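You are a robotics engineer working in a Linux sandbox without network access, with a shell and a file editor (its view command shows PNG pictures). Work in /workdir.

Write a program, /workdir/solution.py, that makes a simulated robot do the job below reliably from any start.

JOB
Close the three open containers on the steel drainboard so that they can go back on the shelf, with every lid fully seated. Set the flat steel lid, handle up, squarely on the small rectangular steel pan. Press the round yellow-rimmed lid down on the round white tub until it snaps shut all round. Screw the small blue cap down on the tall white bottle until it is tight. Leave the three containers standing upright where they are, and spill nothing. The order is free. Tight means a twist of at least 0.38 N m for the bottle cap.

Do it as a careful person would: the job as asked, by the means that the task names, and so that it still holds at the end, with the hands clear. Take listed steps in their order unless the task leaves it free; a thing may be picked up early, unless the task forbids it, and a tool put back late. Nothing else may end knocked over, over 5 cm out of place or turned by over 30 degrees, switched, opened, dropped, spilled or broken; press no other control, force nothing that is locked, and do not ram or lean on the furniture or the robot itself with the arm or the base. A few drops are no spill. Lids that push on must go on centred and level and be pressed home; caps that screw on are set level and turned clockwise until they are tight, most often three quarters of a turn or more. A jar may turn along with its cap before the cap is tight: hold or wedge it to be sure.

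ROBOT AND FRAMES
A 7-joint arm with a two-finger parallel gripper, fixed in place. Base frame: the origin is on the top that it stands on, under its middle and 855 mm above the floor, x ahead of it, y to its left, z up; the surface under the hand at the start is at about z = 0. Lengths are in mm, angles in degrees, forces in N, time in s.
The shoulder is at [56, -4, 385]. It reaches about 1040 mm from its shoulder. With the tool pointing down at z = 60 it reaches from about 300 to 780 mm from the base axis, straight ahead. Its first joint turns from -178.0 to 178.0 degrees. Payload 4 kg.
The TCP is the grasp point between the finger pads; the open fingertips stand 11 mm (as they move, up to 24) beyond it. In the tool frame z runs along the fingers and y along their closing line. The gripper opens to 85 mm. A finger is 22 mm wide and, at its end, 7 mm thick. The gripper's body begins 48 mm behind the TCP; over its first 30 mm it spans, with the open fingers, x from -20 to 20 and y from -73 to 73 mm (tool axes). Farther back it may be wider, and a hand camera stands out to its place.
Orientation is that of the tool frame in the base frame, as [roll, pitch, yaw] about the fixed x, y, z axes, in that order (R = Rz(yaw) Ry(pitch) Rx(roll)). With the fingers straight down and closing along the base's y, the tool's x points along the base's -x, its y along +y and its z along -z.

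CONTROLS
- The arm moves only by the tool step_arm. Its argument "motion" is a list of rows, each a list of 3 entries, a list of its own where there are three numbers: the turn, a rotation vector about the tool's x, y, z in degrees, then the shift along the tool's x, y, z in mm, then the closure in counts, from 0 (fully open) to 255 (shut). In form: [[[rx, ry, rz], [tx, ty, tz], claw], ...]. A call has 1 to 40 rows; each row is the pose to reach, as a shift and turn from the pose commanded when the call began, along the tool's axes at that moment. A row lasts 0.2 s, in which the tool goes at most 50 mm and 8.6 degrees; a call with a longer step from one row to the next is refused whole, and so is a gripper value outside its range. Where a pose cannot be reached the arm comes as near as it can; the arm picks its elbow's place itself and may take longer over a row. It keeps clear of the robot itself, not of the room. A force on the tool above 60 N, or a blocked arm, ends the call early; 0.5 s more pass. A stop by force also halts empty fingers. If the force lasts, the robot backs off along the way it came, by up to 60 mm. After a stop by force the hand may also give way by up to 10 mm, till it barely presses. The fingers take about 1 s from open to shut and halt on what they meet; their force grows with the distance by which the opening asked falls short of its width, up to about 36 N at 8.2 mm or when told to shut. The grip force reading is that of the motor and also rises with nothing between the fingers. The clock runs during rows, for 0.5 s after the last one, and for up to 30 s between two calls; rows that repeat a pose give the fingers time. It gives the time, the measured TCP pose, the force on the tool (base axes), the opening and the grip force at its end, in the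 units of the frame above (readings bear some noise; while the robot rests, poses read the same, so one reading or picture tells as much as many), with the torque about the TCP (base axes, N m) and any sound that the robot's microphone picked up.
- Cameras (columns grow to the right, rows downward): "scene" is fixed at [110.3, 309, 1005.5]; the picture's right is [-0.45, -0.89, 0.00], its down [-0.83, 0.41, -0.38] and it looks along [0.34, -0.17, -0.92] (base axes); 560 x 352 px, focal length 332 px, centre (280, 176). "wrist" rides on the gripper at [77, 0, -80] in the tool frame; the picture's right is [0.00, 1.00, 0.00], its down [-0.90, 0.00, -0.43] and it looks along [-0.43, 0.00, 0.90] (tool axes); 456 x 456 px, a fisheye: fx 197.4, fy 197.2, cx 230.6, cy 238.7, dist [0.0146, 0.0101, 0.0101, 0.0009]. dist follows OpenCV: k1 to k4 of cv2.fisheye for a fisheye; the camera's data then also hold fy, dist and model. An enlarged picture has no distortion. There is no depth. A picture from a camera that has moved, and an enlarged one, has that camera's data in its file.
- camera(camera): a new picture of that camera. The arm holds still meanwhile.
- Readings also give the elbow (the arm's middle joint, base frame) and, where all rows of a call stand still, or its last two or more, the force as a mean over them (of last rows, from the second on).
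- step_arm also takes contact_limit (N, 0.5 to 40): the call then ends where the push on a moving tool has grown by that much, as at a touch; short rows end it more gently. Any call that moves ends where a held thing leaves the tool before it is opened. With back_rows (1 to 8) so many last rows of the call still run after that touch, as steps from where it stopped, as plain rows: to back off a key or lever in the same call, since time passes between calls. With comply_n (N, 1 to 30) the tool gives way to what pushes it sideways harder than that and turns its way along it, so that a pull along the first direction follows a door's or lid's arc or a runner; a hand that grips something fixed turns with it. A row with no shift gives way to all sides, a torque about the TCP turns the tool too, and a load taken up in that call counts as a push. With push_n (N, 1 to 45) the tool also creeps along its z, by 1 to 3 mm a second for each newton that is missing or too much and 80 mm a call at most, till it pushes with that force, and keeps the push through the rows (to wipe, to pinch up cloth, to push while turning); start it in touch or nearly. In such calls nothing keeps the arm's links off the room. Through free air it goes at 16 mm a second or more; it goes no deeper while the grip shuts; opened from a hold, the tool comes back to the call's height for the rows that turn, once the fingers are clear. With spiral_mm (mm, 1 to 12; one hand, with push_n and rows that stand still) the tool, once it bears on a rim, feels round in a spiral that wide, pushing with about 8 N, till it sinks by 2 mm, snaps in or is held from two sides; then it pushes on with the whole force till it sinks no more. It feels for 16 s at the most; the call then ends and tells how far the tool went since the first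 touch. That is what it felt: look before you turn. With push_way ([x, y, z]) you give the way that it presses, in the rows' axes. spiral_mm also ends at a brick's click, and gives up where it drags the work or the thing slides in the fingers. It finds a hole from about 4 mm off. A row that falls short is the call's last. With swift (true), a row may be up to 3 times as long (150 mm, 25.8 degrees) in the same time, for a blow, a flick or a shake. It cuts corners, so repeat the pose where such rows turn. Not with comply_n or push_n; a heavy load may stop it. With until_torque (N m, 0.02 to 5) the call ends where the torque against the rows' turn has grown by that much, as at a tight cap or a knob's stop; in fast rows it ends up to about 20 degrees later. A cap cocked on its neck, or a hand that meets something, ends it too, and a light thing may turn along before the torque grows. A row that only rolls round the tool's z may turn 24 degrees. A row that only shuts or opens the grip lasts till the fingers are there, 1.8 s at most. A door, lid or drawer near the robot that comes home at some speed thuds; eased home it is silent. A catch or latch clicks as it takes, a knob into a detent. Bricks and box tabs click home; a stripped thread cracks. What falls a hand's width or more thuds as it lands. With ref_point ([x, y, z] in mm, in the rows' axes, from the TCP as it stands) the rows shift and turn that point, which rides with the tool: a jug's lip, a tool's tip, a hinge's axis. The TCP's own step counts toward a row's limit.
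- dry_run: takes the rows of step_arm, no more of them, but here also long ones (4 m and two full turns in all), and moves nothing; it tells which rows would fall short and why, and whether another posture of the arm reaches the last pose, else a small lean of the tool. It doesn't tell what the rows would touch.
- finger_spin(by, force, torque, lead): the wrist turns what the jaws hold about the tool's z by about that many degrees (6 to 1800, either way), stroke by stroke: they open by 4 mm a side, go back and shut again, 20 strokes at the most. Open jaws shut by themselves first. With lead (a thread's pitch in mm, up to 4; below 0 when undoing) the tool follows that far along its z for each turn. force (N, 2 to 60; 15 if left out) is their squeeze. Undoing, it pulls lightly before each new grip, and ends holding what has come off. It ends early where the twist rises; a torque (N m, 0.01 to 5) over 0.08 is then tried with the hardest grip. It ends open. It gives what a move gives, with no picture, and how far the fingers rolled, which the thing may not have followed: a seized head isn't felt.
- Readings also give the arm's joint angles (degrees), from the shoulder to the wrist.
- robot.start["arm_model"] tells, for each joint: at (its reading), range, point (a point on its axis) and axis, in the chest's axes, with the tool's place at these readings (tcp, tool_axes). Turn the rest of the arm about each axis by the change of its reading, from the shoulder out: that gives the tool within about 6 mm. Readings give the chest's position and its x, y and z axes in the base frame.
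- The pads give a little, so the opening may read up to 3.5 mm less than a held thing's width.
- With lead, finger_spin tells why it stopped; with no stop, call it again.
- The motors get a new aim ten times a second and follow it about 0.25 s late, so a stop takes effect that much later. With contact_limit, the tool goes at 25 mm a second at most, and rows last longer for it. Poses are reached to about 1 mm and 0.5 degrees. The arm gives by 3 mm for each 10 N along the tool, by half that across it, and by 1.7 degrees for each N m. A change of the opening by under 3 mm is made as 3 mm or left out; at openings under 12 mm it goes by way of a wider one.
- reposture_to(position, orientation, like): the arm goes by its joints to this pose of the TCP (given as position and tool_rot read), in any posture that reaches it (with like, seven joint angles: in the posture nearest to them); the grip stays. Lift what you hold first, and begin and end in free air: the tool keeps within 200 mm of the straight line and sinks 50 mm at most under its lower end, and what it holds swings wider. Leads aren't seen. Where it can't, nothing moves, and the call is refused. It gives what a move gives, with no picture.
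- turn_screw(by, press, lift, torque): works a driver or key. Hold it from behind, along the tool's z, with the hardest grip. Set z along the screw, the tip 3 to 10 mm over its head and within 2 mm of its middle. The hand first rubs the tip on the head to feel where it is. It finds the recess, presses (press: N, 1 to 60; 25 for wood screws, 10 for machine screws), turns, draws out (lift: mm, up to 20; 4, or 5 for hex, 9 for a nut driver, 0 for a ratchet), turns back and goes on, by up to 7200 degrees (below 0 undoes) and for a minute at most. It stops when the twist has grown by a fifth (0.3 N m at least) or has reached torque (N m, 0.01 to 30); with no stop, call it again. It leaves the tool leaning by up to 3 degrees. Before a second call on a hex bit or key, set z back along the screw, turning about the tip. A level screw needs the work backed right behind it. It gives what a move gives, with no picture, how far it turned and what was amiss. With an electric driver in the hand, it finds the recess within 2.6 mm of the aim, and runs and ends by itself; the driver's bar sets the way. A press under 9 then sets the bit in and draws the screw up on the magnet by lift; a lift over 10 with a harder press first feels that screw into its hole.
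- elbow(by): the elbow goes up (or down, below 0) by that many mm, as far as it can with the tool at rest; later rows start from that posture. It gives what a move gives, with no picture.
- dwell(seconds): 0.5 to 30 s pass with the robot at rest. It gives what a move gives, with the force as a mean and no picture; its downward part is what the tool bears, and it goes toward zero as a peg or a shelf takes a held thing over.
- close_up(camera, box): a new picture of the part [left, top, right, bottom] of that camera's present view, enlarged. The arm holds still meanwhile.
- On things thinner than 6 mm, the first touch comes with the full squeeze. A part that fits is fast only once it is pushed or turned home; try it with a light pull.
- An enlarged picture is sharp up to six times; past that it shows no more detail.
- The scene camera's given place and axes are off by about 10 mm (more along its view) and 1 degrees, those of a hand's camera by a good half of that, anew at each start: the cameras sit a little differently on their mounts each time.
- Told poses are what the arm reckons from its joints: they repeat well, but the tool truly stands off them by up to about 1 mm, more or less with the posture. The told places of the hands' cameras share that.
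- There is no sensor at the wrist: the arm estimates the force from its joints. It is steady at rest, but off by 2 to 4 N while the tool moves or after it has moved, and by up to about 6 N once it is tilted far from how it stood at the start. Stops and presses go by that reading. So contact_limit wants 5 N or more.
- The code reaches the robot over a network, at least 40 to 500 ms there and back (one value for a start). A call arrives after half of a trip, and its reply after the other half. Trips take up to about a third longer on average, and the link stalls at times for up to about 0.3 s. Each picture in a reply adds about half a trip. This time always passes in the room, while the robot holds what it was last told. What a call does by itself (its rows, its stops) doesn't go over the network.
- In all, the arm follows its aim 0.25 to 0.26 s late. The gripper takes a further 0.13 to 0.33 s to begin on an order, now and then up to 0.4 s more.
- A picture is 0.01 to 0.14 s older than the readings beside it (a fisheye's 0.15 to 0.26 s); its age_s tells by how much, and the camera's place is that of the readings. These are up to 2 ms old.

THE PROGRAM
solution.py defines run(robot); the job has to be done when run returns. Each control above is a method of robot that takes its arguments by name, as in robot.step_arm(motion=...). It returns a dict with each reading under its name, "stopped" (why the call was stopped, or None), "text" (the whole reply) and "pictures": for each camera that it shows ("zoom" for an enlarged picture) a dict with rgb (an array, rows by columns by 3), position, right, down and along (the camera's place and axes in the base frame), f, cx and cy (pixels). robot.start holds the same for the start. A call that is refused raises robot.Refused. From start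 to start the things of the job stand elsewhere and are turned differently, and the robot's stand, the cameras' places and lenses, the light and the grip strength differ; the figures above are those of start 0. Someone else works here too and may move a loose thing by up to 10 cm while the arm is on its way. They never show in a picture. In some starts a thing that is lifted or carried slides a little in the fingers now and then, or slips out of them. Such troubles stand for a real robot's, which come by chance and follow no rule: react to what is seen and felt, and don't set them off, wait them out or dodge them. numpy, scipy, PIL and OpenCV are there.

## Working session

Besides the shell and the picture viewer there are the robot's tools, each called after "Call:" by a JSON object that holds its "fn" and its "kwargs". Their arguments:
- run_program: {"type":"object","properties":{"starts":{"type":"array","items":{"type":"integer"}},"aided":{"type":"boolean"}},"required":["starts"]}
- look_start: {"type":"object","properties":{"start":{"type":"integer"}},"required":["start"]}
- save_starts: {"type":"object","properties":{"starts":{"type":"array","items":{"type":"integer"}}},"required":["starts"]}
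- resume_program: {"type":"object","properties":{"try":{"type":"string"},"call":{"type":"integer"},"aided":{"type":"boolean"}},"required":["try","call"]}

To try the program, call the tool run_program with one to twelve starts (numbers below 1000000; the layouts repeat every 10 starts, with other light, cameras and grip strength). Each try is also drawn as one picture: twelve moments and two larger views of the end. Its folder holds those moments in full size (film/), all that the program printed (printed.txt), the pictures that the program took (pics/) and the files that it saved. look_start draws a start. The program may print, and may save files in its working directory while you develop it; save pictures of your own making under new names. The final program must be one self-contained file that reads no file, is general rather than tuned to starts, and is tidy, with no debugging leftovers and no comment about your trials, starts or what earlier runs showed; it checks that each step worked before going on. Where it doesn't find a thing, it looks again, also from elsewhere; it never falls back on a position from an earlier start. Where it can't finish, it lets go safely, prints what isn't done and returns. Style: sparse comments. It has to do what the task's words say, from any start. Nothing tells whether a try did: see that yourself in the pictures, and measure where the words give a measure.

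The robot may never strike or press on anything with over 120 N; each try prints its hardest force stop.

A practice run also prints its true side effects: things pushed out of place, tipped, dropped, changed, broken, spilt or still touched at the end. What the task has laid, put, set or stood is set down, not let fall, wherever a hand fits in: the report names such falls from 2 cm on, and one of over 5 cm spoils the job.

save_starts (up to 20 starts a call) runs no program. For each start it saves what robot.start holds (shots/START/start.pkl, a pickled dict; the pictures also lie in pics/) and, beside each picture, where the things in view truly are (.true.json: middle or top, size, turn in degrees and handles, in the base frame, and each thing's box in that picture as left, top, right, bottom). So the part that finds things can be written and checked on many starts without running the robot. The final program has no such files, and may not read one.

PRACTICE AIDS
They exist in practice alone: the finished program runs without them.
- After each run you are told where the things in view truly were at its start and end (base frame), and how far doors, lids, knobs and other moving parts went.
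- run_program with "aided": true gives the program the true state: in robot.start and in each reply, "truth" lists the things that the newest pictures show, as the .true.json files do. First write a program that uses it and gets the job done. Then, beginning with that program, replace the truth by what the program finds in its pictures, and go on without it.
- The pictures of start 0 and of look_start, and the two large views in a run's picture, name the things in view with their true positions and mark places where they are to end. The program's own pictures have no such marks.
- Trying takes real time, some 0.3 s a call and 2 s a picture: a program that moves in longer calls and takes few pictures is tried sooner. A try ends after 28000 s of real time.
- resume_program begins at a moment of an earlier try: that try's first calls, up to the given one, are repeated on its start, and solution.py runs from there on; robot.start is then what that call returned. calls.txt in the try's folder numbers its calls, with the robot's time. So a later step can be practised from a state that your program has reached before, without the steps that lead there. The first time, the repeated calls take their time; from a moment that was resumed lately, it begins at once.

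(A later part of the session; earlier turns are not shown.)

```bash
cd /workdir; cat src/40_space.py src/45_things.py src/50_arm.py
```

```text
# The fixed surroundings as boxes (low corner, high corner) in the room frame: its origin is the
# basin's back corner at the drainboard, x points to the back wall and y away from the basin.
SINK_LENGTH, SINK_WIDTH, SINK_DIVIDER = 698.0, 425.0, 30.0
BOARD_MIDDLE, BOARD_REACH = (-290, 360, 0), 480
FAR = 3000
FURNITURE = np.array([
    [(-FAR, 0, -FAR), (FAR, FAR, 0)],                                # drainboard
    [(-FAR, -FAR, -FAR), (FAR, -SINK_WIDTH, 0)],                     # divider and beyond
    [(-FAR, -FAR, -FAR), (-SINK_LENGTH, FAR, 30)],                   # front rim
    [(-FAR, -FAR, -FAR), (FAR, FAR, -200)],                          # floor of the basin
    [(-30, -FAR, -FAR), (FAR, FAR, 12)],                             # back ledge with the hose
    [(42, -FAR, -FAR), (FAR, FAR, 175)],                             # back upstand
    [(70, -FAR, -FAR), (FAR, FAR, 215)],
    [(99, -FAR, -FAR), (FAR, FAR, FAR)],                             # wall
    [(-FAR, 726, -FAR), (FAR, FAR, 215)],                            # side upstand
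    [(-208, -FAR, 720), (FAR, FAR, FAR)],                            # shelf
    [(-150, 600, 650), (FAR, 700, FAR)],                             # its bracket
    [(-30, 600, 580), (FAR, 700, FAR)],
    [(-165, -400, -FAR), (FAR, -100, 260)],                          # taps and spout
], float)
STAND = np.array([(-110, -190, -FAR), (120, 200, 100)], float)
STAND_POSTS = [(-55, 155, 45, FAR), (60, 0, 55, 330)]
WANTED_GAP, MAY_STRAY, TALLEST = 45.0, 100.0, 245.0


def box_gaps(points, boxes):
    outside = np.maximum(boxes[:, 0] - points[..., None, :], points[..., None, :] - boxes[:, 1])
    return np.linalg.norm(np.maximum(outside, 0), axis=-1) + np.minimum(outside.max(-1), 0)


def post_gaps(points, posts):
    """Distances to upright cylinders given as rows of x, y, radius and top."""
    posts = np.array(posts, float)
    aside = np.linalg.norm(points[..., None, :2] - posts[:, :2], axis=-1) - posts[:, 2]
    above = points[..., None, 2] - posts[:, 3]
    return np.hypot(np.maximum(aside, 0), np.maximum(above, 0)) + np.minimum(np.maximum(aside, above), 0)


class Space:
    """Where the room and the loose things are; poses are (x, y, angle)."""

    def __init__(self, things):
        self.room, self.things, self.surveyed = None, list(things), False

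    def to_room(self, points):
        return (points - at(self.room, 0)) @ turn("z", self.room[2])

    def to_base(self, points):
        return np.asarray(points) @ turn("z", self.room[2]).T + at(self.room, 0)

    def posts(self, skip=()):
        if not self.surveyed:
            return [(*self.to_base(BOARD_MIDDLE)[:2], BOARD_REACH, TALLEST)]
        return [(*thing.pose[:2], radius, top + thing.foot) for thing in self.things
                if thing not in skip for radius, top in thing.bulk]

    def gaps(self, centres, radii, skip):
        """Clearances of the arm's balls from everything, one row for each posture."""
        size, outer = radii[:, None], centres[:, 7:]
        parts = [box_gaps(self.to_room(centres), FURNITURE) - size,
                 post_gaps(centres, self.posts(skip) + STAND_POSTS[:1]) - size,
                 post_gaps(outer, STAND_POSTS[1:]) - size[7:],
                 box_gaps(outer, STAND[None]) - size[7:],
                 np.linalg.norm(centres[:, 13:, None] - centres[:, None, :6], axis=-1) - size[13:] - radii[:6]]
        return np.hstack([part.reshape(len(centres), -1) for part in parts])

    def trespass(self, centres, radii, skip):
        """How deep the arm is in the room that a thing would take if it had been moved."""
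        widened = np.add(self.posts(skip), (0, 0, MAY_STRAY, 10))
        return np.maximum(radii[:, None] - post_gaps(centres, widened), 0).max(1).sum(1)

    def vacant(self, places, thing):
        """Whether the thing could be at these places (complex numbers)."""
        x, y, _ = np.moveaxis(self.to_room(np.dstack([places.real, places.imag, 0 * places.real])), -1, 0)
        free = (-SINK_LENGTH < x) & (x < 20) & (0 < y) & (y < 700)
        for other in self.things:
            if other.pose is not None and other not in (thing, thing.on):
                free &= np.abs(places - complex(*other.pose[:2])) > 0.75 * (other.radius + thing.radius)
        return free


@dataclass(eq=False)
class Thing:
    """A loose thing, with its looks from afar (rough) and from straight above (fine).

    Bulk (cylinders that hold it) and body (its white wall) are pairs of radius and height.
    """

    name: str
    radius: float
    top: float
    bulk: list
    rough: list
    fine: list
    least_score: float
    ranges: tuple
    body: tuple = ()
    square: bool = False
    seat: float = 0.0
    pose: np.ndarray = None
    on: "Thing" = None

    @property
    def foot(self):
        return self.on.seat if self.on else 0.0

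    @property
    def summit(self):
        return at(self.pose, self.foot + self.top)

    @property
    def span(self):
        return max(np.abs(outline.points).max() for outline in self.fine)

    def raised(self, outlines):
        return [replace(outline, z=outline.z + self.foot) for outline in outlines]


def make_things():
    """The things in the order in which they are looked for: the plainest to see come first."""
    rings = [circle(58.2, 9.5, tone=yellowness), circle(48.2, 9.5, 1, tone=yellowness)]
    lid = Thing("yellow lid", 59, 9.5, [(59, 10)], rings, rings, 0.35, (220, 280, 360))
    cap = Thing("blue cap", 22.5, 18, [(23, 18)], [circle(22.5, 12, tone=blueness)],
                [circle(22.4, 18, tone=blueness)], 0.35, (190, 250, 350))
    tub = Thing("tub", 55, 107, [(60, 112)], [circle(55, 107)], [circle(55.2, 107, signed=False)], 0.38,
                (210, 270, 330), body=((55, 105), (54, 90), (53, 70), (51, 40), (49, 15)), seat=101.5)
    rim = oblong((88, 81), 65, 20, signed=False)
    pan = Thing("pan", 81, 65, [(112, 68)], [rim, oblong((76.5, 69.5), 65, 14, signed=False)],
                [rim, oblong((77.5, 70.5), 65, 16, 1)], 0.3, (260, 320, 380), square=True, seat=65)
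    plate = Thing("steel lid", 80, 3.5, [(40, 36)],
                  [oblong((87, 80), 3.5), lines([(-30 + 5j, 30 + 5j), (30 - 5j, -30 - 5j)], 28, weight=0.5)],
                  [oblong((87, 80), 3.5, signed=False)], 0.28, (240, 300, 360), square=True)
    bottle = Thing("bottle", 40, 238, [(42, 205), (24, 242)], [circle(17, 238), circle(40, 170)],
                   [circle(16, 214, 1), circle(40, 172)], 0.38, (140, 170, 210), seat=224.5,
                   body=((17, 222), (29, 195), (40, 170), (40, 140), (40, 110), (40, 80), (40, 50), (40, 20)))
    return lid, cap, tub, pan, plate, bottle


NO_LOAD = np.zeros((0, 4))


def between(start, end, share):
    """Poses (positions, rotations) part of the way from start to end."""
    twist = Rotation.from_matrix(np.swapaxes(start[1], -1, -2) @ end[1]).as_rotvec()
    return start[0] + (end[0] - start[0]) * share, start[1] @ Rotation.from_rotvec(twist * share).as_matrix()


def steps(start, end, step, twist):
    angle = np.degrees(Rotation.from_matrix(np.swapaxes(start[1], -1, -2) @ end[1]).magnitude())
    return max(1, int(np.ceil(max(np.max(np.linalg.norm(end[0] - start[0], axis=-1)) / step, np.max(angle) / twist))))


class Arm:
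    """Moves the hand and keeps the newest readings."""

    def __init__(self, robot, space):
        self.robot, self.space = robot, space
        self.kinematics = Kinematics(robot.start)
        self.random = np.random.default_rng(0)
        self.opening = 85.0
        self.load, self.level_axis = NO_LOAD, None
        self.read(robot.start)

    def read(self, reply):
        self.position = np.array(reply["position"], float)
        self.rotation = turn("xyz", reply["tool_rot"])
        self.joints = np.array(reply["joint angles"], float)
        self.force = np.array(reply.get("mean force", reply["wrist_force"]), float)
        self.torque, self.width = np.array(reply["wrist_torque"], float), reply["width"]
        self.stopped, self.text = reply.get("stopped"), reply["text"]

    def move(self, position=None, rotation=None, opening=None, step=35.0, twist=8.0, hold=1, **options):
        """Goes straight to the pose; tells whether it was stopped on the way."""
        if opening is not None:
            self.opening = opening
        claw = int(round(255 * (1 - self.opening / 85)))
        goal = (self.position if position is None else position, self.rotation if rotation is None else rotation)
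        while True:
            here = (self.position, self.rotation)
            count = steps(here, goal, step, twist)
            rows = []
            for k in ([*range(1, count + 1)] + [count] * hold)[:40]:
                place, frame = between(here, goal, k / count)
                rows.append([Rotation.from_matrix(here[1].T @ frame).as_rotvec(degrees=True).tolist(),
                             ((place - here[0]) @ here[1]).tolist(), claw])
            self.read(self.robot.step_arm(motion=rows, **options))
            if self.stopped or count <= 40:
                return bool(self.stopped)
            if steps((self.position, self.rotation), goal, step, twist) >= count:
                raise Trouble("the arm gets no nearer to its aim")

    def go(self, position=None, rotation=None, opening=None, **options):
        """A move through free air that has to arrive."""
        for _ in range(3):
            if self.move(position, rotation, opening, **options):
                raise Trouble(f"the arm was stopped: {self.stopped}")
            miss = 0 if position is None else np.linalg.norm(self.position - position)
            if miss < 0.6:
                break
        if miss > 3:
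            raise Trouble("the arm did not reach its aim")

    def feel_to(self, position, **options):
        """Goes slowly to a place close to things."""
        self.go(position, contact_limit=10, **options)

    def touch(self, lowest):
        """Goes down till the hand meets something; tells whether it did."""
        return self.move(at(self.position, lowest), step=1.0, contact_limit=5)

    def rise(self, height):
        if self.position[2] < height - 5:
            self.move(at(self.position, height))

    def crowding(self, joints, hand, skip=()):
        """A cost for being near to things, and the least clearance."""
        centres, radii, tool = self.kinematics.balls(joints, hand)
        gaps = self.space.gaps(centres, radii, skip)
        cost = (np.maximum(WANTED_GAP - gaps, 0) ** 2).sum(1) / 100 + self.space.trespass(centres, radii, skip) / 25
        if self.level_axis is not None:
            cost += 60 * (1 - tool[:, 2] @ self.level_axis)
        return cost, gaps.min(1)

    def plan(self, paths, bias=0.0, skip=(), opening=None):
        """Picks the best of some paths (lists of poses), and a posture to begin it in."""
        kinematics, tries = self.kinematics, max(24, 900 // len(paths))
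        hand = hand_balls(self.opening if opening is None else opening)
        which = np.repeat(np.arange(len(paths)), tries)
        spread = np.resize([0] + [25, 60, 90] * (tries // 3), tries)[np.arange(len(which)) % tries, None]
        joints = np.clip(self.joints + spread * self.random.normal(size=(len(which), 7)), *kinematics.limits.T)
        legs = [tuple(np.array([path[k][part] for path in paths]) for part in (0, 1)) for k in range(len(paths[0]))]
        joints, usable = kinematics.inverse(joints, legs[0][0][which], legs[0][1][which], 30)
        first, worst = joints, np.zeros(len(which))
        cost = np.abs(joints - self.joints).sum(1) / 40 + (np.zeros(len(paths)) + bias)[which]
        for start, end in zip(legs[:1] + legs, legs):
            count = steps(start, end, 30, 15)
            shape = (np.vstack([hand, self.load]), ()) if start is end else (hand, skip)
            for k in range(1, count + 1):
                which, joints, first, cost, worst = (a[usable] for a in (which, joints, first, cost, worst))
                if not len(which):
                    raise NoRoom("no room for the arm")
                positions, rotations = between(start, end, k / count)
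                moved, usable = kinematics.inverse(joints, positions[which], rotations[which], 3)
                crowding, gap = self.crowding(moved, *shape)
                leeway = kinematics.leeway(moved)
                worst = np.maximum(worst, crowding + np.maximum(25 - leeway, 0) ** 2 / 15)
                cost += np.abs(moved - joints).sum(1) / 80
                usable &= (gap > -2) & (leeway > 3)
                joints = moved
        if not usable.any():
            raise NoRoom("no room for the arm")
        best = np.argmin(np.where(usable, cost + worst, np.inf))
        return which[best], first[best]

    def route(self, goal):
        """Postures that lead clear of everything to the goal."""
        hand = np.vstack([hand_balls(self.opening), self.load])
        count = int(np.abs(goal - self.joints).max() / 15) + 3
        shares = np.linspace(0, 1, count, endpoint=False)[:, None]
        allowed = min(8, self.crowding(np.array([self.joints, goal]), hand)[1].min() - 3)
        best = mean = self.joints + (goal - self.joints) * np.array([[1 / 3], [2 / 3]])
        spread = np.full((2, 7), 3 + np.abs(goal - self.joints).max() / 5)
        for attempt in range(24):
            vias = np.clip(mean + spread * self.random.normal(size=(60, 2, 7)), *self.kinematics.limits.T)
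            vias[0] = best
            knots = np.concatenate([np.tile(self.joints, (60, 1, 1)), vias, np.tile(goal, (60, 1, 1))], 1)
            legs = np.diff(knots, axis=1)
            postures = knots[:, :3, None] + legs[:, :, None] * shares
            crowding, gap = (a.reshape(60, 3, count) for a in self.crowding(postures.reshape(-1, 7), hand))
            length = np.linalg.norm(legs, axis=2)
            order = np.argsort((length * (1 + crowding.mean(2) / 4)).sum(1) + 300 * (gap.min((1, 2)) < allowed))
            best, mean, spread = vias[order[0]], vias[order[:8]].mean(0), vias[order[:8]].std(0) + 2
            if gap[order[0]].min() >= allowed and (attempt >= 6 or crowding[order[0]].max() < 1):
                return knots[order[0]]
            if attempt % 8 == 7:
                spread += 30
        raise NoRoom("no free way for the arm")

    def travel(self, paths, **options):
        """Goes to the first pose of the best path and returns that path's index."""
        index, goal = self.plan(paths, **options)
        knots = self.route(goal)
        if np.abs(np.diff(knots, 2, axis=0)).max() < 1e-6:
            knots = knots[[0, -1]]
        for start, end in zip(knots, knots[1:]):
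            count = int(np.abs(end - start).max() / 35) + 1
            for k in range(1, count + 1):
                self.reposture(start + (end - start) * k / count)
        self.go(*paths[index][0])
        return index

    def reposture(self, joints):
        position, rotation = (part[0] for part in self.kinematics.forward(joints[None])[:2])
        angles = Rotation.from_matrix(rotation).as_euler("xyz", degrees=True)
        try:
            self.read(self.robot.reposture_to(position=position.tolist(), orientation=angles.tolist(), like=joints.tolist()))
        except self.robot.Refused:
            self.move(position, rotation)
        if self.stopped:
            raise Trouble(f"the arm was stopped: {self.stopped}")
```

```bash
cd /workdir; cat src/60_eyes.py src/70_scout.py
```

```text
ROOM_OUTLINES = [
    lines([(-SINK_LENGTH, 0)], 0, weight=2),
    lines([(0, -SINK_WIDTH * 1j), (-SINK_WIDTH * 1j, -SINK_LENGTH - SINK_WIDTH * 1j),
           (-SINK_LENGTH - SINK_WIDTH * 1j, -SINK_LENGTH),
           (-SINK_LENGTH - (SINK_WIDTH + SINK_DIVIDER) * 1j, -(SINK_WIDTH + SINK_DIVIDER) * 1j)], 0, weight=2),
    lines([(42 + 48j, 42 + 418j)], 125, tone=blueness),                                  # the poster
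    lines([(32 + 48j, 52 + 48j), (52 + 418j, 32 + 418j)], 65, tone=blueness, weight=0.7),
    lines([(42 - 400j, 42 + 700j)], 145, signed=False),                                  # the upstands
    lines([(-SINK_LENGTH + 726j, 42 + 726j)], 210, signed=False),
]
STAND_BALLS = np.array([(x, y, 60, 85) for x in (-50, 60) for y in (-130, 0, 140)]
                       + [(60, 0, z, 60) for z in (150, 250, 330)]
                       + [(-55, 155, z, 40) for z in range(100, 900, 40)], float)


class Eyes:
    """Takes pictures and finds things in them."""

    def __init__(self, robot, arm):
        self.robot, self.arm, self.space = robot, arm, arm.space
        self.error = np.zeros(6)
        self.lens = robot.start["pictures"]["wrist"]
        self.offset = (self.lens["position"] - arm.position) @ arm.rotation
        self.axes = {key: self.lens[key] @ arm.rotation for key in ("right", "down", "along")}

    def on_hand(self, picture):
        """The picture as seen from where the hand is now."""
        pose = {key: self.arm.rotation @ axis for key, axis in self.axes.items()}
        pose["position"] = self.arm.position + self.arm.rotation @ self.offset
        return View({**picture, **pose}).mount(self.error)

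    def view(self, picture, camera):
        """A wide picture with the robot masked out."""
        view = self.on_hand(picture) if camera == "wrist" else View(picture)
        hand = np.vstack([hand_balls(self.arm.width), self.arm.load])
        centres, radii, _ = self.arm.kinematics.balls(self.arm.joints[None], hand)
        return view.hide(centres[0], radii + 6).hide(STAND_BALLS[:, :3], STAND_BALLS[:, 3])

    def look(self):
        return self.view(self.robot.camera(camera="wrist")["pictures"]["wrist"], "wrist")

    def close_up(self, point, radius):
        """An enlarged picture of the ball around this point."""
        wide = self.on_hand(self.lens)
        half = wide.focal[0] * np.arctan(radius / np.linalg.norm(point - wide.place))
        middle = np.clip(wide.project(point), half, len(wide.rgb) - half)
        reply = self.robot.close_up(camera="wrist", box=[int(v) for v in (*(middle - half), *(middle + half))])
        return self.on_hand(reply["pictures"]["zoom"])

    def find_room(self, views):
        """A first estimate; the robot stands on the front part of the drainboard."""
        found = [match(views, ROOM_OUTLINES, turn("z", angle) @ (550, -350, 0), 360, 16, [angle])
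                 for angle in range(-90, 91, 3)]
        self.space.room = max(found, key=lambda result: result[1])[0]
        self.refine_room(views)

    def refine_room(self, views):
        room = self.space.room
        self.space.room = match(views, ROOM_OUTLINES, room, 60, 5, room[2] + np.arange(-4, 4.1, 0.5))[0]

    def refine_edge(self, view):
        """Shifts the room so that the basin's edge lies where this view shows it."""
        points = view.cast(trace(view, lines([(-420, -160)], 0), self.space.room, 20), 0)
        if len(points) < 25:
            raise Trouble("the basin's edge is not to be seen")
        self.space.room[:2] = self.space.to_base((0, np.median(self.space.to_room(points)[:, 1]), 0))[:2]


# Place of the hand (room frame), yaw and lean for each view of the board.
SURVEY = [((-340, 520, 400), -20, 25), ((-340, 290, 400), 0, 25), ((-340, 60, 400), 20, 25),
          ((-260, 130, 330), 90, 0), ((-240, 370, 320), 90, 0), ((-260, 590, 320), 90, 0)]
CAMERA_OUT, CAMERA_BACK = 77.0, 80.0


def overlook(thing, yaw, distance, aside=0.0):
    """The pose that has the hand camera at that distance above the thing, or somewhat aside of it."""
    return thing.summit + (distance - CAMERA_BACK) * UP + (CAMERA_OUT + aside) * heading(yaw), downward(yaw)


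def descents(thing, heights, yaws=ALL_ROUND):
    """Paths that begin with a view of the thing and come down on it through these heights."""
    views = [overlook(thing, yaw, distance) for distance in thing.ranges for yaw in yaws]
    return [[(place, tool)] + [(at(thing.pose, z), tool) for z in (place[2], *heights)] for place, tool in views]


class Scout:
    """Carries the hand camera about and keeps the poses of the things true."""

    def __init__(self, arm, eyes, bottle):
        self.arm, self.eyes, self.space, self.bottle = arm, eyes, arm.space, bottle
        self.views, self.misses, self.calibrated = [], [], False

    def survey(self):
        """Looks over the whole board and finds everything anew."""
        space, yaws = self.space, np.arange(-45, 46, 15)
        self.arm.rise(330)
        self.views, space.surveyed = [], False
        for place, yaw, lean in SURVEY:
            tools = [downward(space.room[2] + yaw + more) @ turn("y", -lean) for more in yaws]
            with suppress(NoRoom):
                self.arm.travel([[(space.to_base(place), tool)] for tool in tools], bias=np.abs(yaws) / 4)
                self.views.append(self.eyes.look())
        if len(self.views) < 3:
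            raise Trouble("too few views of the board")
        if not self.calibrated:
            self.eyes.refine_room(self.views)
        self.search()

    def search(self):
        covered = {thing.on: thing for thing in self.space.things if thing.on}
        former = {thing: thing.pose for thing in covered}
        for thing in self.space.things:
            thing.pose = None
        for thing in self.space.things:
            if thing not in covered:
                angles = np.arange(0, 180, 6) if thing.square else (0.0,)
                thing.pose = match(self.views, thing.raised(thing.rough), self.space.to_base(BOARD_MIDDLE),
                                   BOARD_REACH, 5, angles, self.likelihood(thing, self.views))[0]
                if thing.on:
                    thing.on.pose = former[thing.on] if apart(former[thing.on], thing.pose) < 25 else thing.pose
        self.space.surveyed = True

    def likelihood(self, thing, views=()):
        def bonus(places):
            score = -2.0 * ~self.space.vacant(places, thing)
            if views:
                score -= sum(0.25 * (np.abs(places - complex(*pose[:2])) < 40) for who, pose in self.misses if who is thing)
            return score + (pale_body(views, thing.body, places) if views and thing.body else 0)
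        return bonus

    def calibrate(self, lid):
        """Finds how the hand camera sits, from views all round the yellow lid."""
        yaw, views, edges = None, [], []
        for more, distances in ((0, (400,)), (0, lid.ranges), (120, lid.ranges), (240, lid.ranges), (200, (400,))):
            yaws = ALL_ROUND if yaw is None else yaw + more + np.arange(-30, 31, 15)
            with suppress(NoRoom):
                paths = [[overlook(lid, a, distance)] for distance in distances for a in yaws]
                index = self.arm.travel(paths, bias=np.repeat(distances, len(yaws)) / 15)
                yaw = yaws[index] if yaw is None else yaw
                views.append(self.eyes.close_up(lid.summit, 90))
                pose, score = match(views[-1:], lid.fine, lid.pose, 40, 2)
                if score < lid.least_score:
                    self.misses.append((lid, lid.pose))
                    raise Trouble("the yellow lid is not where it was seen")
                lid.pose = pose
                edges += [(views[-1], outline, trace(views[-1], outline, pose, 5)) for outline in lid.fine]

        def misfit(guess):
            misses = [offsets_from(outline, (*guess[6:], 0), view.mount(guess[:6]).cast(pixels, outline.z))
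                      for view, outline, pixels in edges]
            return np.r_[np.concatenate(misses), guess[:3] / 2, guess[3:6] * 5]

        result = least_squares(misfit, np.r_[np.zeros(6), lid.pose[:2]], loss="soft_l1")
        if len(views) < 4 or np.abs(result.fun[:-6]).mean() > 0.6:
            raise Trouble("the views of the yellow lid do not agree")
        self.eyes.error = result.x[:6]
        self.eyes.refine_room([view.mount(self.eyes.error) for view in self.views])
        self.eyes.refine_edge(min(self.views, key=lambda view: self.space.to_room(view.place)[1]))
        self.search()
        self.calibrated = True

    def sight(self, thing, reach, strictness=1.0):
        """The thing's pose as seen from where the hand is, if it is within reach of the known one."""
        view = self.eyes.look() if reach > 40 else self.eyes.close_up(thing.summit, thing.span + 20)
        angles = (0.0,)
        if thing.square:
            near = np.arange(-9, 9.1, 1.5)
            angles = thing.pose[2] + (np.arange(-90, 90, 3) if reach > 40 else np.r_[near, near + 90])
        outlines = thing.raised(thing.fine)
        pose, score = match([view], outlines, thing.pose, reach, 1.5 + reach // 100, angles, self.likelihood(thing))
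        pose, share = fit(view, outlines, pose)
        if score > strictness * thing.least_score and share > strictness * 0.65:
            return pose * (1, 1, thing.square)

    def approach(self, thing, make_paths, bias=0.0, strictness=1.0, **options):
        """Goes to the start of the best path, looks at the thing from there and gives the path for its true pose."""
        missed, wary = [], thing is not self.bottle and thing.on is not self.bottle
        for _ in range(6):
            paths = make_paths()
            starts = np.array([path[0][0] for path in paths])
            shunned = sum(np.linalg.norm(starts - place, axis=1) < 90 for place in missed)
            index = self.arm.travel(paths, bias=bias + starts[:, 2] / 20 + 40 * shunned, **options)
            pose = self.sight(thing, 30, strictness)
            seen = pose is not None
            pose = pose if seen else self.sight(thing, 115, 0.7 * strictness)
            if pose is None:
                missed.append(starts[index])
                if len(missed) == 2:
                    break
                continue
            steady = seen and apart(pose, thing.pose) < 14 and abs(pose[2] - thing.pose[2]) < 12
            if thing.on and apart(pose, thing.pose) > 30:
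                thing.on.pose = pose
            thing.pose = pose
            if steady and wary and self.bottle_strayed(paths[index]):
                wary = False
                self.find(self.bottle)
            elif steady:
                return make_paths()[index]
        self.misses.append((thing, thing.pose))
        raise Trouble(f"the {thing.name} is not where it was seen")

    def find(self, thing):
        self.approach(thing, lambda: [path[:1] for path in descents(thing, ())])

    def bottle_strayed(self, path):
        """Whether the bottle, which tips at a touch, seems to have been moved close to this path."""
        bottle, hand = self.bottle, hand_balls(self.arm.opening)
        gaps = [post_gaps(place + hand[:, :3] @ tool.T, [(*bottle.pose[:2], bottle.radius + MAY_STRAY, bottle.top)])
                - hand[:, 3:] for place, tool in path]
        if len(path) == 1 or np.min(gaps) > 0:
            return False
        views = [self.eyes.look()]
        there, around = (match(views, bottle.rough, bottle.pose, reach, 4, bonus=self.likelihood(bottle, views))[1]
                         for reach in (16, 108))
        return around > there + 0.15

    def confirm(self, thing):
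        """A last look from close by."""
        pose = self.sight(thing, 12, 0.4)
        if pose is None or apart(pose, thing.pose) > 6:
            raise Moved(f"the {thing.name} is no longer in its place")
```

```bash
cd /workdir; cat src/80_jobs.py; cat dev/wrap.py
```

```text
# Heights of the TCP (mm) and the width between the pads at each grip.
CAP_GRIP, CAP_WIDTH = 25.0, 44.5
HANDLE_GRIP, HANDLE_WIDTH = 37.0, 7.6
RIM_GRIP, RIM_WIDTH = 5.5, 9.2
FINGERTIP = 24.4
LID_AHEAD = 69.4          # from the TCP to the middle of the pinched lid
LID_INSIDE = 22.0         # from the basin's edge to the middle of the lid, ready for the pinch
LAY_PITCH, LAY_HEIGHT = 8.0, 127.5
PLATE_BALLS = np.array([(x, y, 33, 35) for x in (-58, 0, 58) for y in (-52, 0, 52)], float)


def cap_grip(place, foot, upright, lean, back=0.0):
    """The pose that holds the cap with its underside at that height, or lies so far back from it."""
    tool = upright @ turn("y", lean)
    return at(place, foot + 9 + abs(lean) / 10) - (CAP_GRIP - 9 + back) * tool[:, 2], tool


class Worker:
    """Does the three jobs. Each can be begun again wherever it broke off."""

    def __init__(self, robot):
        things = make_things()
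        self.lid, self.cap, self.tub, self.pan, self.plate, self.bottle = things
        self.space = Space(things)
        self.arm = Arm(robot, self.space)
        eyes = Eyes(robot, self.arm)
        eyes.find_room([eyes.view(picture, camera) for camera, picture in robot.start["pictures"].items()])
        self.scout = Scout(self.arm, eyes, self.bottle)
        self.held, self.way_in = None, None

    def attempt(self, job):
        for _ in range(6):
            try:
                self.clear_hand()
                if not self.space.surveyed:
                    self.scout.survey()
                if not self.scout.calibrated:
                    self.scout.calibrate(self.lid)
                job()
                return True
            except Trouble as trouble:
                print(f"Trouble: {trouble}")
                with suppress(Trouble):
                    self.clear_hand()
                self.space.surveyed &= isinstance(trouble, Moved)
        return False

    def grip(self, thing, width, balls, way_in):
        arm = self.arm
        arm.move(opening=0, hold=2)
        if abs(arm.width - width) > 3:
            arm.move(opening=width + 20, hold=2)
            raise Trouble(f"the grip missed the {thing.name}")
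        self.held, self.way_in = (thing, width), way_in
        arm.load, arm.level_axis = np.array(balls, float), arm.rotation[2]
        self.space.things.remove(thing)

    def check_grip(self):
        thing, width = self.held
        if abs(self.arm.width - width) > 3:
            raise Trouble(f"the {thing.name} has slipped out")

    def hand_over(self, place=None):
        """The held thing is no longer carried."""
        thing, _ = self.held
        thing.on, self.held = place, None
        thing.pose = place.pose if place else thing.pose
        self.arm.load, self.arm.level_axis = NO_LOAD, None
        self.space.things = [other for other in (self.lid, self.cap, self.tub, self.pan, self.plate, self.bottle)]

    def clear_hand(self):
        """Sets a held thing back where it was taken, and withdraws."""
        arm = self.arm
        if self.held and abs(arm.width - self.held[1]) < 3:
            arm.rise(arm.position[2] + 40)
            arm.travel([self.way_in])
            for place, tool in self.way_in[1:]:
                if arm.move(place, tool, contact_limit=8):
                    break
        if self.held:
            arm.move(opening=self.held[1] + 20, hold=2)
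            self.hand_over()
        if arm.position[2] < 290:
            arm.move(arm.position - 45 * arm.rotation[:, 2], step=8)
            arm.rise(290)

    # The tub

    def close_tub(self):
        if not self.lid.on:
            self.scout.find(self.tub)
            self.slide_lid_over_edge()
            self.pinch_lid()
            self.lay_lid()
        self.press_lid()

    def pinch_paths(self, middle):
        paths = []
        for yaw in self.space.room[2] + np.arange(50, 131, 10):
            for side in (1, -1):
                grip = at(middle, RIM_GRIP) - LID_AHEAD * heading(yaw)
                back = grip - 45 * heading(yaw)
                paths.append([(place, sideways(yaw, side)) for place in (at(back, 170), back, grip, at(grip, 170))])
        return paths

    def place_at_edge(self):
        """Where the lid should overhang the basin: near, with a free way there and room for the pinch."""
        lid, space = self.lid, self.space
        x = space.to_room(lid.summit)[0]
        places = [space.to_base((spot, LID_INSIDE, 0)) for spot in (x, *range(-440, -199, 40))]
        options = [(place, path) for place in places for path in self.pinch_paths(place)]
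        bias = []
        for place, path in options:
            gaps = post_gaps(np.linspace(lid.summit, place, 12), space.posts([lid])).min(1) - lid.radius
            bias.append(apart(place, lid.pose) / 12 + 10 * max(0, min(gaps[0], 12) - gaps.min()))
        return options[self.arm.plan([path for _, path in options], np.array(bias), [lid], 40)[0]][0]

    def slide_lid_over_edge(self):
        """The lid is too wide for the jaws and too flat to get under, so it is slid till it overhangs."""
        arm, lid, level = self.arm, self.lid, self.lid.top + 23.6
        goal = self.place_at_edge()
        arm.move(opening=30)

        def paths():
            return [path + [(at(goal, z), path[0][1]) for z in (level, 60)] for path in descents(lid, (level,))]

        for _ in range(6):
            path = self.scout.approach(lid, paths, skip=[lid])
            along, inside, _ = self.space.to_room(at(lid.pose, 0)) - self.space.to_room(goal)
            if abs(inside) < 6 and abs(along) < 20:
                return
            behind = 8 * heading(bearing(lid.pose - goal))
            arm.go(*path[1])
            arm.feel_to(at(lid.pose + behind, level + 12))
            self.scout.confirm(lid)
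            if not arm.touch(level - 5):
                raise Moved("the fingers missed the yellow lid")
            arm.move(hold=3, push_n=18)
            arm.move(at(goal + behind, arm.position[2]), step=12, push_n=18)
            arm.move(arm.position + 20 * UP, step=5)
            arm.rise(150)
            lid.pose = goal + 0.1 * (lid.pose - goal)
        raise Trouble("the yellow lid does not slide to the edge")

    def pinch_lid(self):
        arm, lid = self.arm, self.lid
        arm.move(opening=40)
        paths = self.pinch_paths(lid.pose)
        path = paths[arm.travel(paths, skip=[lid])]
        self.scout.confirm(lid)
        arm.feel_to(path[1][0])
        arm.feel_to(path[2][0], step=6)
        self.grip(lid, RIM_WIDTH, [(0, 0, LID_AHEAD, 60)], path[:1:-1])
        arm.feel_to(at(arm.position, 15))
        arm.feel_to(at(arm.position + 45 * heading(self.space.room[2] + 90), 55))
        arm.go(at(arm.position, 150), step=15)
        self.check_grip()

    def lay_lid(self):
        """The far side of the lid goes over the rim; the near side follows as the fingers draw back."""
        arm, tub = self.arm, self.tub
        side = np.sign(arm.rotation[2, 1])
        for _ in range(3):
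            paths = []
            for yaw in ALL_ROUND:
                tool, ahead = sideways(yaw, side, LAY_PITCH), heading(yaw)
                low = at(tub.pose, LAY_HEIGHT) - LID_AHEAD * np.cos(np.radians(LAY_PITCH)) * ahead
                paths.append([(place, tool) for place in (at(low, 230), low, low - 45 * ahead, at(low - 45 * ahead, 200))])
            path = paths[arm.travel(paths, skip=[tub], opening=16)]
            self.check_grip()
            with suppress(Moved):
                self.scout.confirm(tub)
                break
            self.scout.find(tub)
        arm.feel_to(path[1][0] + 17 * UP)
        arm.move(path[1][0], step=2, contact_limit=6)
        self.check_grip()
        arm.move(opening=16, hold=3)
        self.hand_over(tub)
        arm.move(arm.position + (path[2][0] - path[1][0]), step=2)
        arm.go(*path[3])

    def press_lid(self):
        arm, lid = self.arm, self.lid
        level = self.tub.top + 5 + FINGERTIP
        arm.move(opening=0)

        def paths():
            return [path + [(path[-1][0] + radius * heading(a), path[-1][1]) for a in range(0, 360, 60)]
                    for radius in (42, 20) for path in descents(lid, (level,), ALL_ROUND[::2])]

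        try:
            path = self.scout.approach(lid, paths, np.repeat((0, 60), len(paths()) // 2), skip=[lid, self.tub])
        except Trouble:
            lid.on = None
            raise
        arm.go(*path[1])
        snapped, heights = False, []
        for spot, _ in path[2:]:
            arm.feel_to(at(spot, level + 10))
            arm.touch(level - 8)
            snapped |= "snap" in arm.text
            arm.move(hold=6, push_n=30)
            snapped |= "snap" in arm.text
            heights.append(arm.position[2] - FINGERTIP)
            arm.move(arm.position + 32 * UP, step=10)
        print("tub", snapped, np.round(heights, 1))
        if not snapped:
            raise Trouble("the yellow lid did not snap shut")

    # The pan

    def close_pan(self):
        arm, plate, pan = self.arm, self.plate, self.pan
        if not plate.on:
            self.scout.find(pan)
            self.take_plate()
            arm.feel_to(at(arm.position, 60))
            arm.go(at(arm.position, 140), step=15)
            self.check_grip()
            path = self.scout.approach(pan, self.ways_to_pan, strictness=0.5, skip=[pan], opening=30)
            arm.go(*path[1], step=20)
            self.set_plate(*path[2])
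        for _ in range(4):
            self.scout.find(plate)
            print("plate", plate.pose - pan.pose)
            if apart(plate.pose, pan.pose) < 2.5 and abs(wrap(plate.pose[2] - pan.pose[2], 180)) < 1.5:
                return
            self.take_plate()
            arm.go(arm.position + 10 * UP, step=5)
            self.set_plate(at(pan.pose, arm.position[2]), turn("z", wrap(pan.pose[2] - plate.pose[2], 180)) @ arm.rotation)
        raise Trouble("the steel lid does not sit squarely")

    def ways_to_pan(self):
        """The held lid hides what is under it, so these paths begin beside the pan."""
        pan, paths = self.pan, []
        for distance in (160, 200, 300):
            for yaw in pan.pose[2] + ALL_ROUND:
                place, tool = overlook(pan, yaw, distance, 0.4 * distance - 20)
                square = downward(yaw - wrap(yaw - pan.pose[2], 180))
                paths.append([(place, tool)] + [(at(pan.pose, z), square) for z in (place[2], pan.seat + HANDLE_GRIP + 12)])
        return paths

    def take_plate(self):
        arm, plate = self.arm, self.plate
        height = plate.foot + HANDLE_GRIP
        arm.move(opening=40)
        path = self.scout.approach(plate, lambda: descents(plate, (height + 30, height), plate.pose[2] + np.array([0, 180])), skip=[plate, plate.on])
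        arm.go(*path[1])
        arm.feel_to(path[2][0])
        self.scout.confirm(plate)
        arm.feel_to(path[3][0])
        self.grip(plate, HANDLE_WIDTH, PLATE_BALLS, path[1:])

    def set_plate(self, place, tool):
        arm = self.arm
        arm.feel_to(place, rotation=tool)
        if not arm.touch(self.pan.seat + HANDLE_GRIP - 10):
            raise Trouble("the steel lid does not meet the pan")
        self.check_grip()
        arm.move(opening=40, hold=2)
        self.hand_over(self.pan)
        arm.rise(180)

    # The bottle

    def close_bottle(self):
        if not self.cap.on:
            self.scout.find(self.bottle)
            self.set_cap(self.take_cap())
        self.screw_cap()

    def take_cap(self):
        """Grips the cap, leaning away from a close neighbour if need be; gives the lean."""
        arm, cap, leans = self.arm, self.cap, (0, 25, -25)

        def paths():
            return [[(place, tool)] + [cap_grip(cap.pose, 0, tool, lean, back) for back in (place[2] - 25, 30, 0)]
                    for lean in leans for (place, tool), _ in descents(cap, ())]

        arm.move(opening=65)
        path = self.scout.approach(cap, paths, np.repeat(np.abs(leans), len(paths()) // 3), skip=[cap])
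        arm.go(*path[1])
        arm.feel_to(path[2][0])
        self.scout.confirm(cap)
        arm.feel_to(path[3][0])
        self.grip(cap, CAP_WIDTH, [(0, 0, 16, 24)], path[1:])
        arm.feel_to(path[2][0])
        arm.go(*path[1], step=15)
        self.check_grip()
        return round(np.degrees(np.arcsin(path[3][1][2, 0])))

    def set_cap(self, lean):
        arm, bottle = self.arm, self.bottle

        def paths():
            views = [path[0] for path in descents(bottle, ())]
            return [[view] + [cap_grip(bottle.pose, bottle.top + above, view[1], lean) for above in (25, 10, -12)] for view in views]

        path = self.scout.approach(bottle, paths, skip=[bottle], opening=60)
        arm.go(*path[1], step=20)
        arm.go(*path[2], step=15)
        self.check_grip()
        self.scout.confirm(bottle)
        arm.touch(path[3][0][2] - 8)
        self.check_grip()
        arm.move(opening=60, hold=2)
        self.hand_over(bottle)
        arm.move(arm.position + 35 * UP, step=8)

    def screw_cap(self):
        arm, cap = self.arm, self.cap
        height = cap.foot + CAP_GRIP - 2

        def paths():
            return [path + [(path[-1][0], path[-1][1] @ turn("z", a)) for a in (80, 160)] for path in descents(cap, (height + 30, height))]

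        path = self.scout.approach(cap, paths, skip=[cap, self.bottle])
        arm.go(*path[1])
        arm.go(*path[2], step=15)
        arm.feel_to(path[3][0])
        arm.move(opening=0, hold=2)
        axis, tool = arm.position, arm.rotation
        for _ in range(4):
            arm.move(hold=5, push_n=20)
            seated = arm.move(rotation=tool @ turn("z", 160), push_n=20, until_torque=0.18)
            print("stroke", seated, arm.position, arm.torque, bearing(tool[:, 0]) - bearing(arm.rotation[:, 0]))
            arm.move(hold=6, push_n=1)
            arm.move(opening=60, hold=1)
            arm.go(at(axis, axis[2] - 2), tool)
            arm.move(opening=0, hold=2)
            if seated:
                break
        arm.move(hold=8, push_n=42)
        arm.move(rotation=tool @ turn("z", 30), push_n=42)
        print("tight", arm.position, arm.force, arm.torque)
        arm.move(hold=8, push_n=1)
        arm.move(opening=60, hold=1)
        arm.rise(320)


def run(robot):
    worker = Worker(robot)
    jobs = {"the tub": worker.close_tub, "the pan": worker.close_pan, "the bottle": worker.close_bottle}
    undone = [name for name, job in jobs.items() if not worker.attempt(job)]
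    with suppress(Trouble):
        worker.clear_hand()
    print(f"Not closed: {', '.join(undone)}." if undone else "All three containers are closed.")

# ---- dev wrapper (aided): logs estimates against the truth
import pickle, traceback, time
NAMES = {'blue cap': 'bottle cap', 'yellow lid': 'lid', 'bottle': 'pot detergent bottle', 'tub': 'soda crystals tub', 'pan': 'sixth size steel pan', 'steel lid': 'steel pan lid'}
np.set_printoptions(precision=1, suppress=True, linewidth=200)
_S = dict(truth={}, log=[], calls=0, time=0, last=[0, 0])
class _Proxy:
    def __init__(s, robot): s.robot = robot; s.start = robot.start; s.Refused = robot.Refused; s.note(robot.start)
    def note(s, r):
        _S['time'] = r.get('time', _S['time'])
        for t in r.get('truth', []) if r.get('pictures') else []:
            old = _S['truth'].get(t['name'])
            if old and t['name'] in (NAMES['bottle'], NAMES['tub'], NAMES['pan']) and apart(old['centre'], t['centre']) > 4: print('  !! moved', t['name'], old['centre'], t['centre'])
            _S['truth'][t['name']] = t
    def __getattr__(s, name):
        def call(**k):
            r = getattr(s.robot, name)(**k); _S['calls'] += 1; s.note(r)
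            heard = [l for l in r['text'].split('\n') if l.startswith('heard')]
            if heard or (r.get('stopped') and k.get('contact_limit', 9) > 6): print(f"  [{_S['calls']}] {name}", heard, str(r.get('stopped'))[:110], r.get('position'), r.get('width'))
            return r
        return call
_match, _fit, _sight, _cu = match, fit, Scout.sight, Eyes.close_up
def match(*a, **k):
    r = _match(*a, **k); _S['last'][0] = r[1]; return r
def fit(*a, **k):
    r = _fit(*a, **k); _S['last'][1] = r[1]; _S['pose'] = r[0]; return r
def _close_up(self, point, radius):
    v = _cu(self, point, radius); _S['view'] = v; return v
Eyes.close_up = _close_up
_look = Eyes.look
def _look2(self):
    v = _look(self); _S['view'] = v; return v
Eyes.look = _look2
def _sight2(self, thing, reach, *a, **k):
    guess = thing.pose
    p = _sight(self, thing, reach, *a, **k); t = _S['truth'].get(NAMES[thing.name]); e = None
    if t:
        e = _S['pose'] - [*t['centre'][:2], t['yaw']]; e[2] = wrap(e[2], 180) * thing.square
    print(f"  [{_S['calls']}] t{_S['time']:.0f} sight {thing.name} r{reach} {'ok' if p is not None else 'FAIL'} sc {_S['last'][0]:.2f} sh {_S['last'][1]:.2f} err {e} z {t and t['centre'][2]} tilt {t and t.get('tilt')} cam {self.arm.position[2]:.0f}")
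    v = _S['view']; _S['log'].append(dict(name=thing.name, reach=reach, foot=thing.foot, guess=guess, pic=v.picture, error=self.eyes.error, truth=dict(_S['truth']), position=self.arm.position, rotation=self.arm.rotation, call=_S['calls']))
    return p
Scout.sight = _sight2
def _announce(cls, name):
    f = getattr(cls, name)
    def g(self, *a, **k):
        print(f"[{_S['calls']}] t{_S['time']:.0f} {name}"); return f(self, *a, **k)
    setattr(cls, name, g)
for _n in ('slide_lid_over_edge', 'pinch_lid', 'lay_lid', 'press_lid', 'take_plate', 'set_plate', 'take_cap', 'set_cap', 'screw_cap'): _announce(Worker, _n)
for _n in ('survey', 'calibrate'): _announce(Scout, _n)
_bs = Scout.bottle_strayed
def _bs2(self, path):
    r = _bs(self, path)
    if r: print('  bottle strayed?')
    return r
Scout.bottle_strayed = _bs2
_run = run
def run(robot):
    t = time.process_time()
    try: _run(_Proxy(robot))
    except Exception: traceback.print_exc(file=__import__('sys').stdout)
    print('calls', _S['calls'], 'time', _S['time'], 'cpu', round(time.process_time() - t))
    pickle.dump(_S['log'], open('log.pkl', 'wb'))
```

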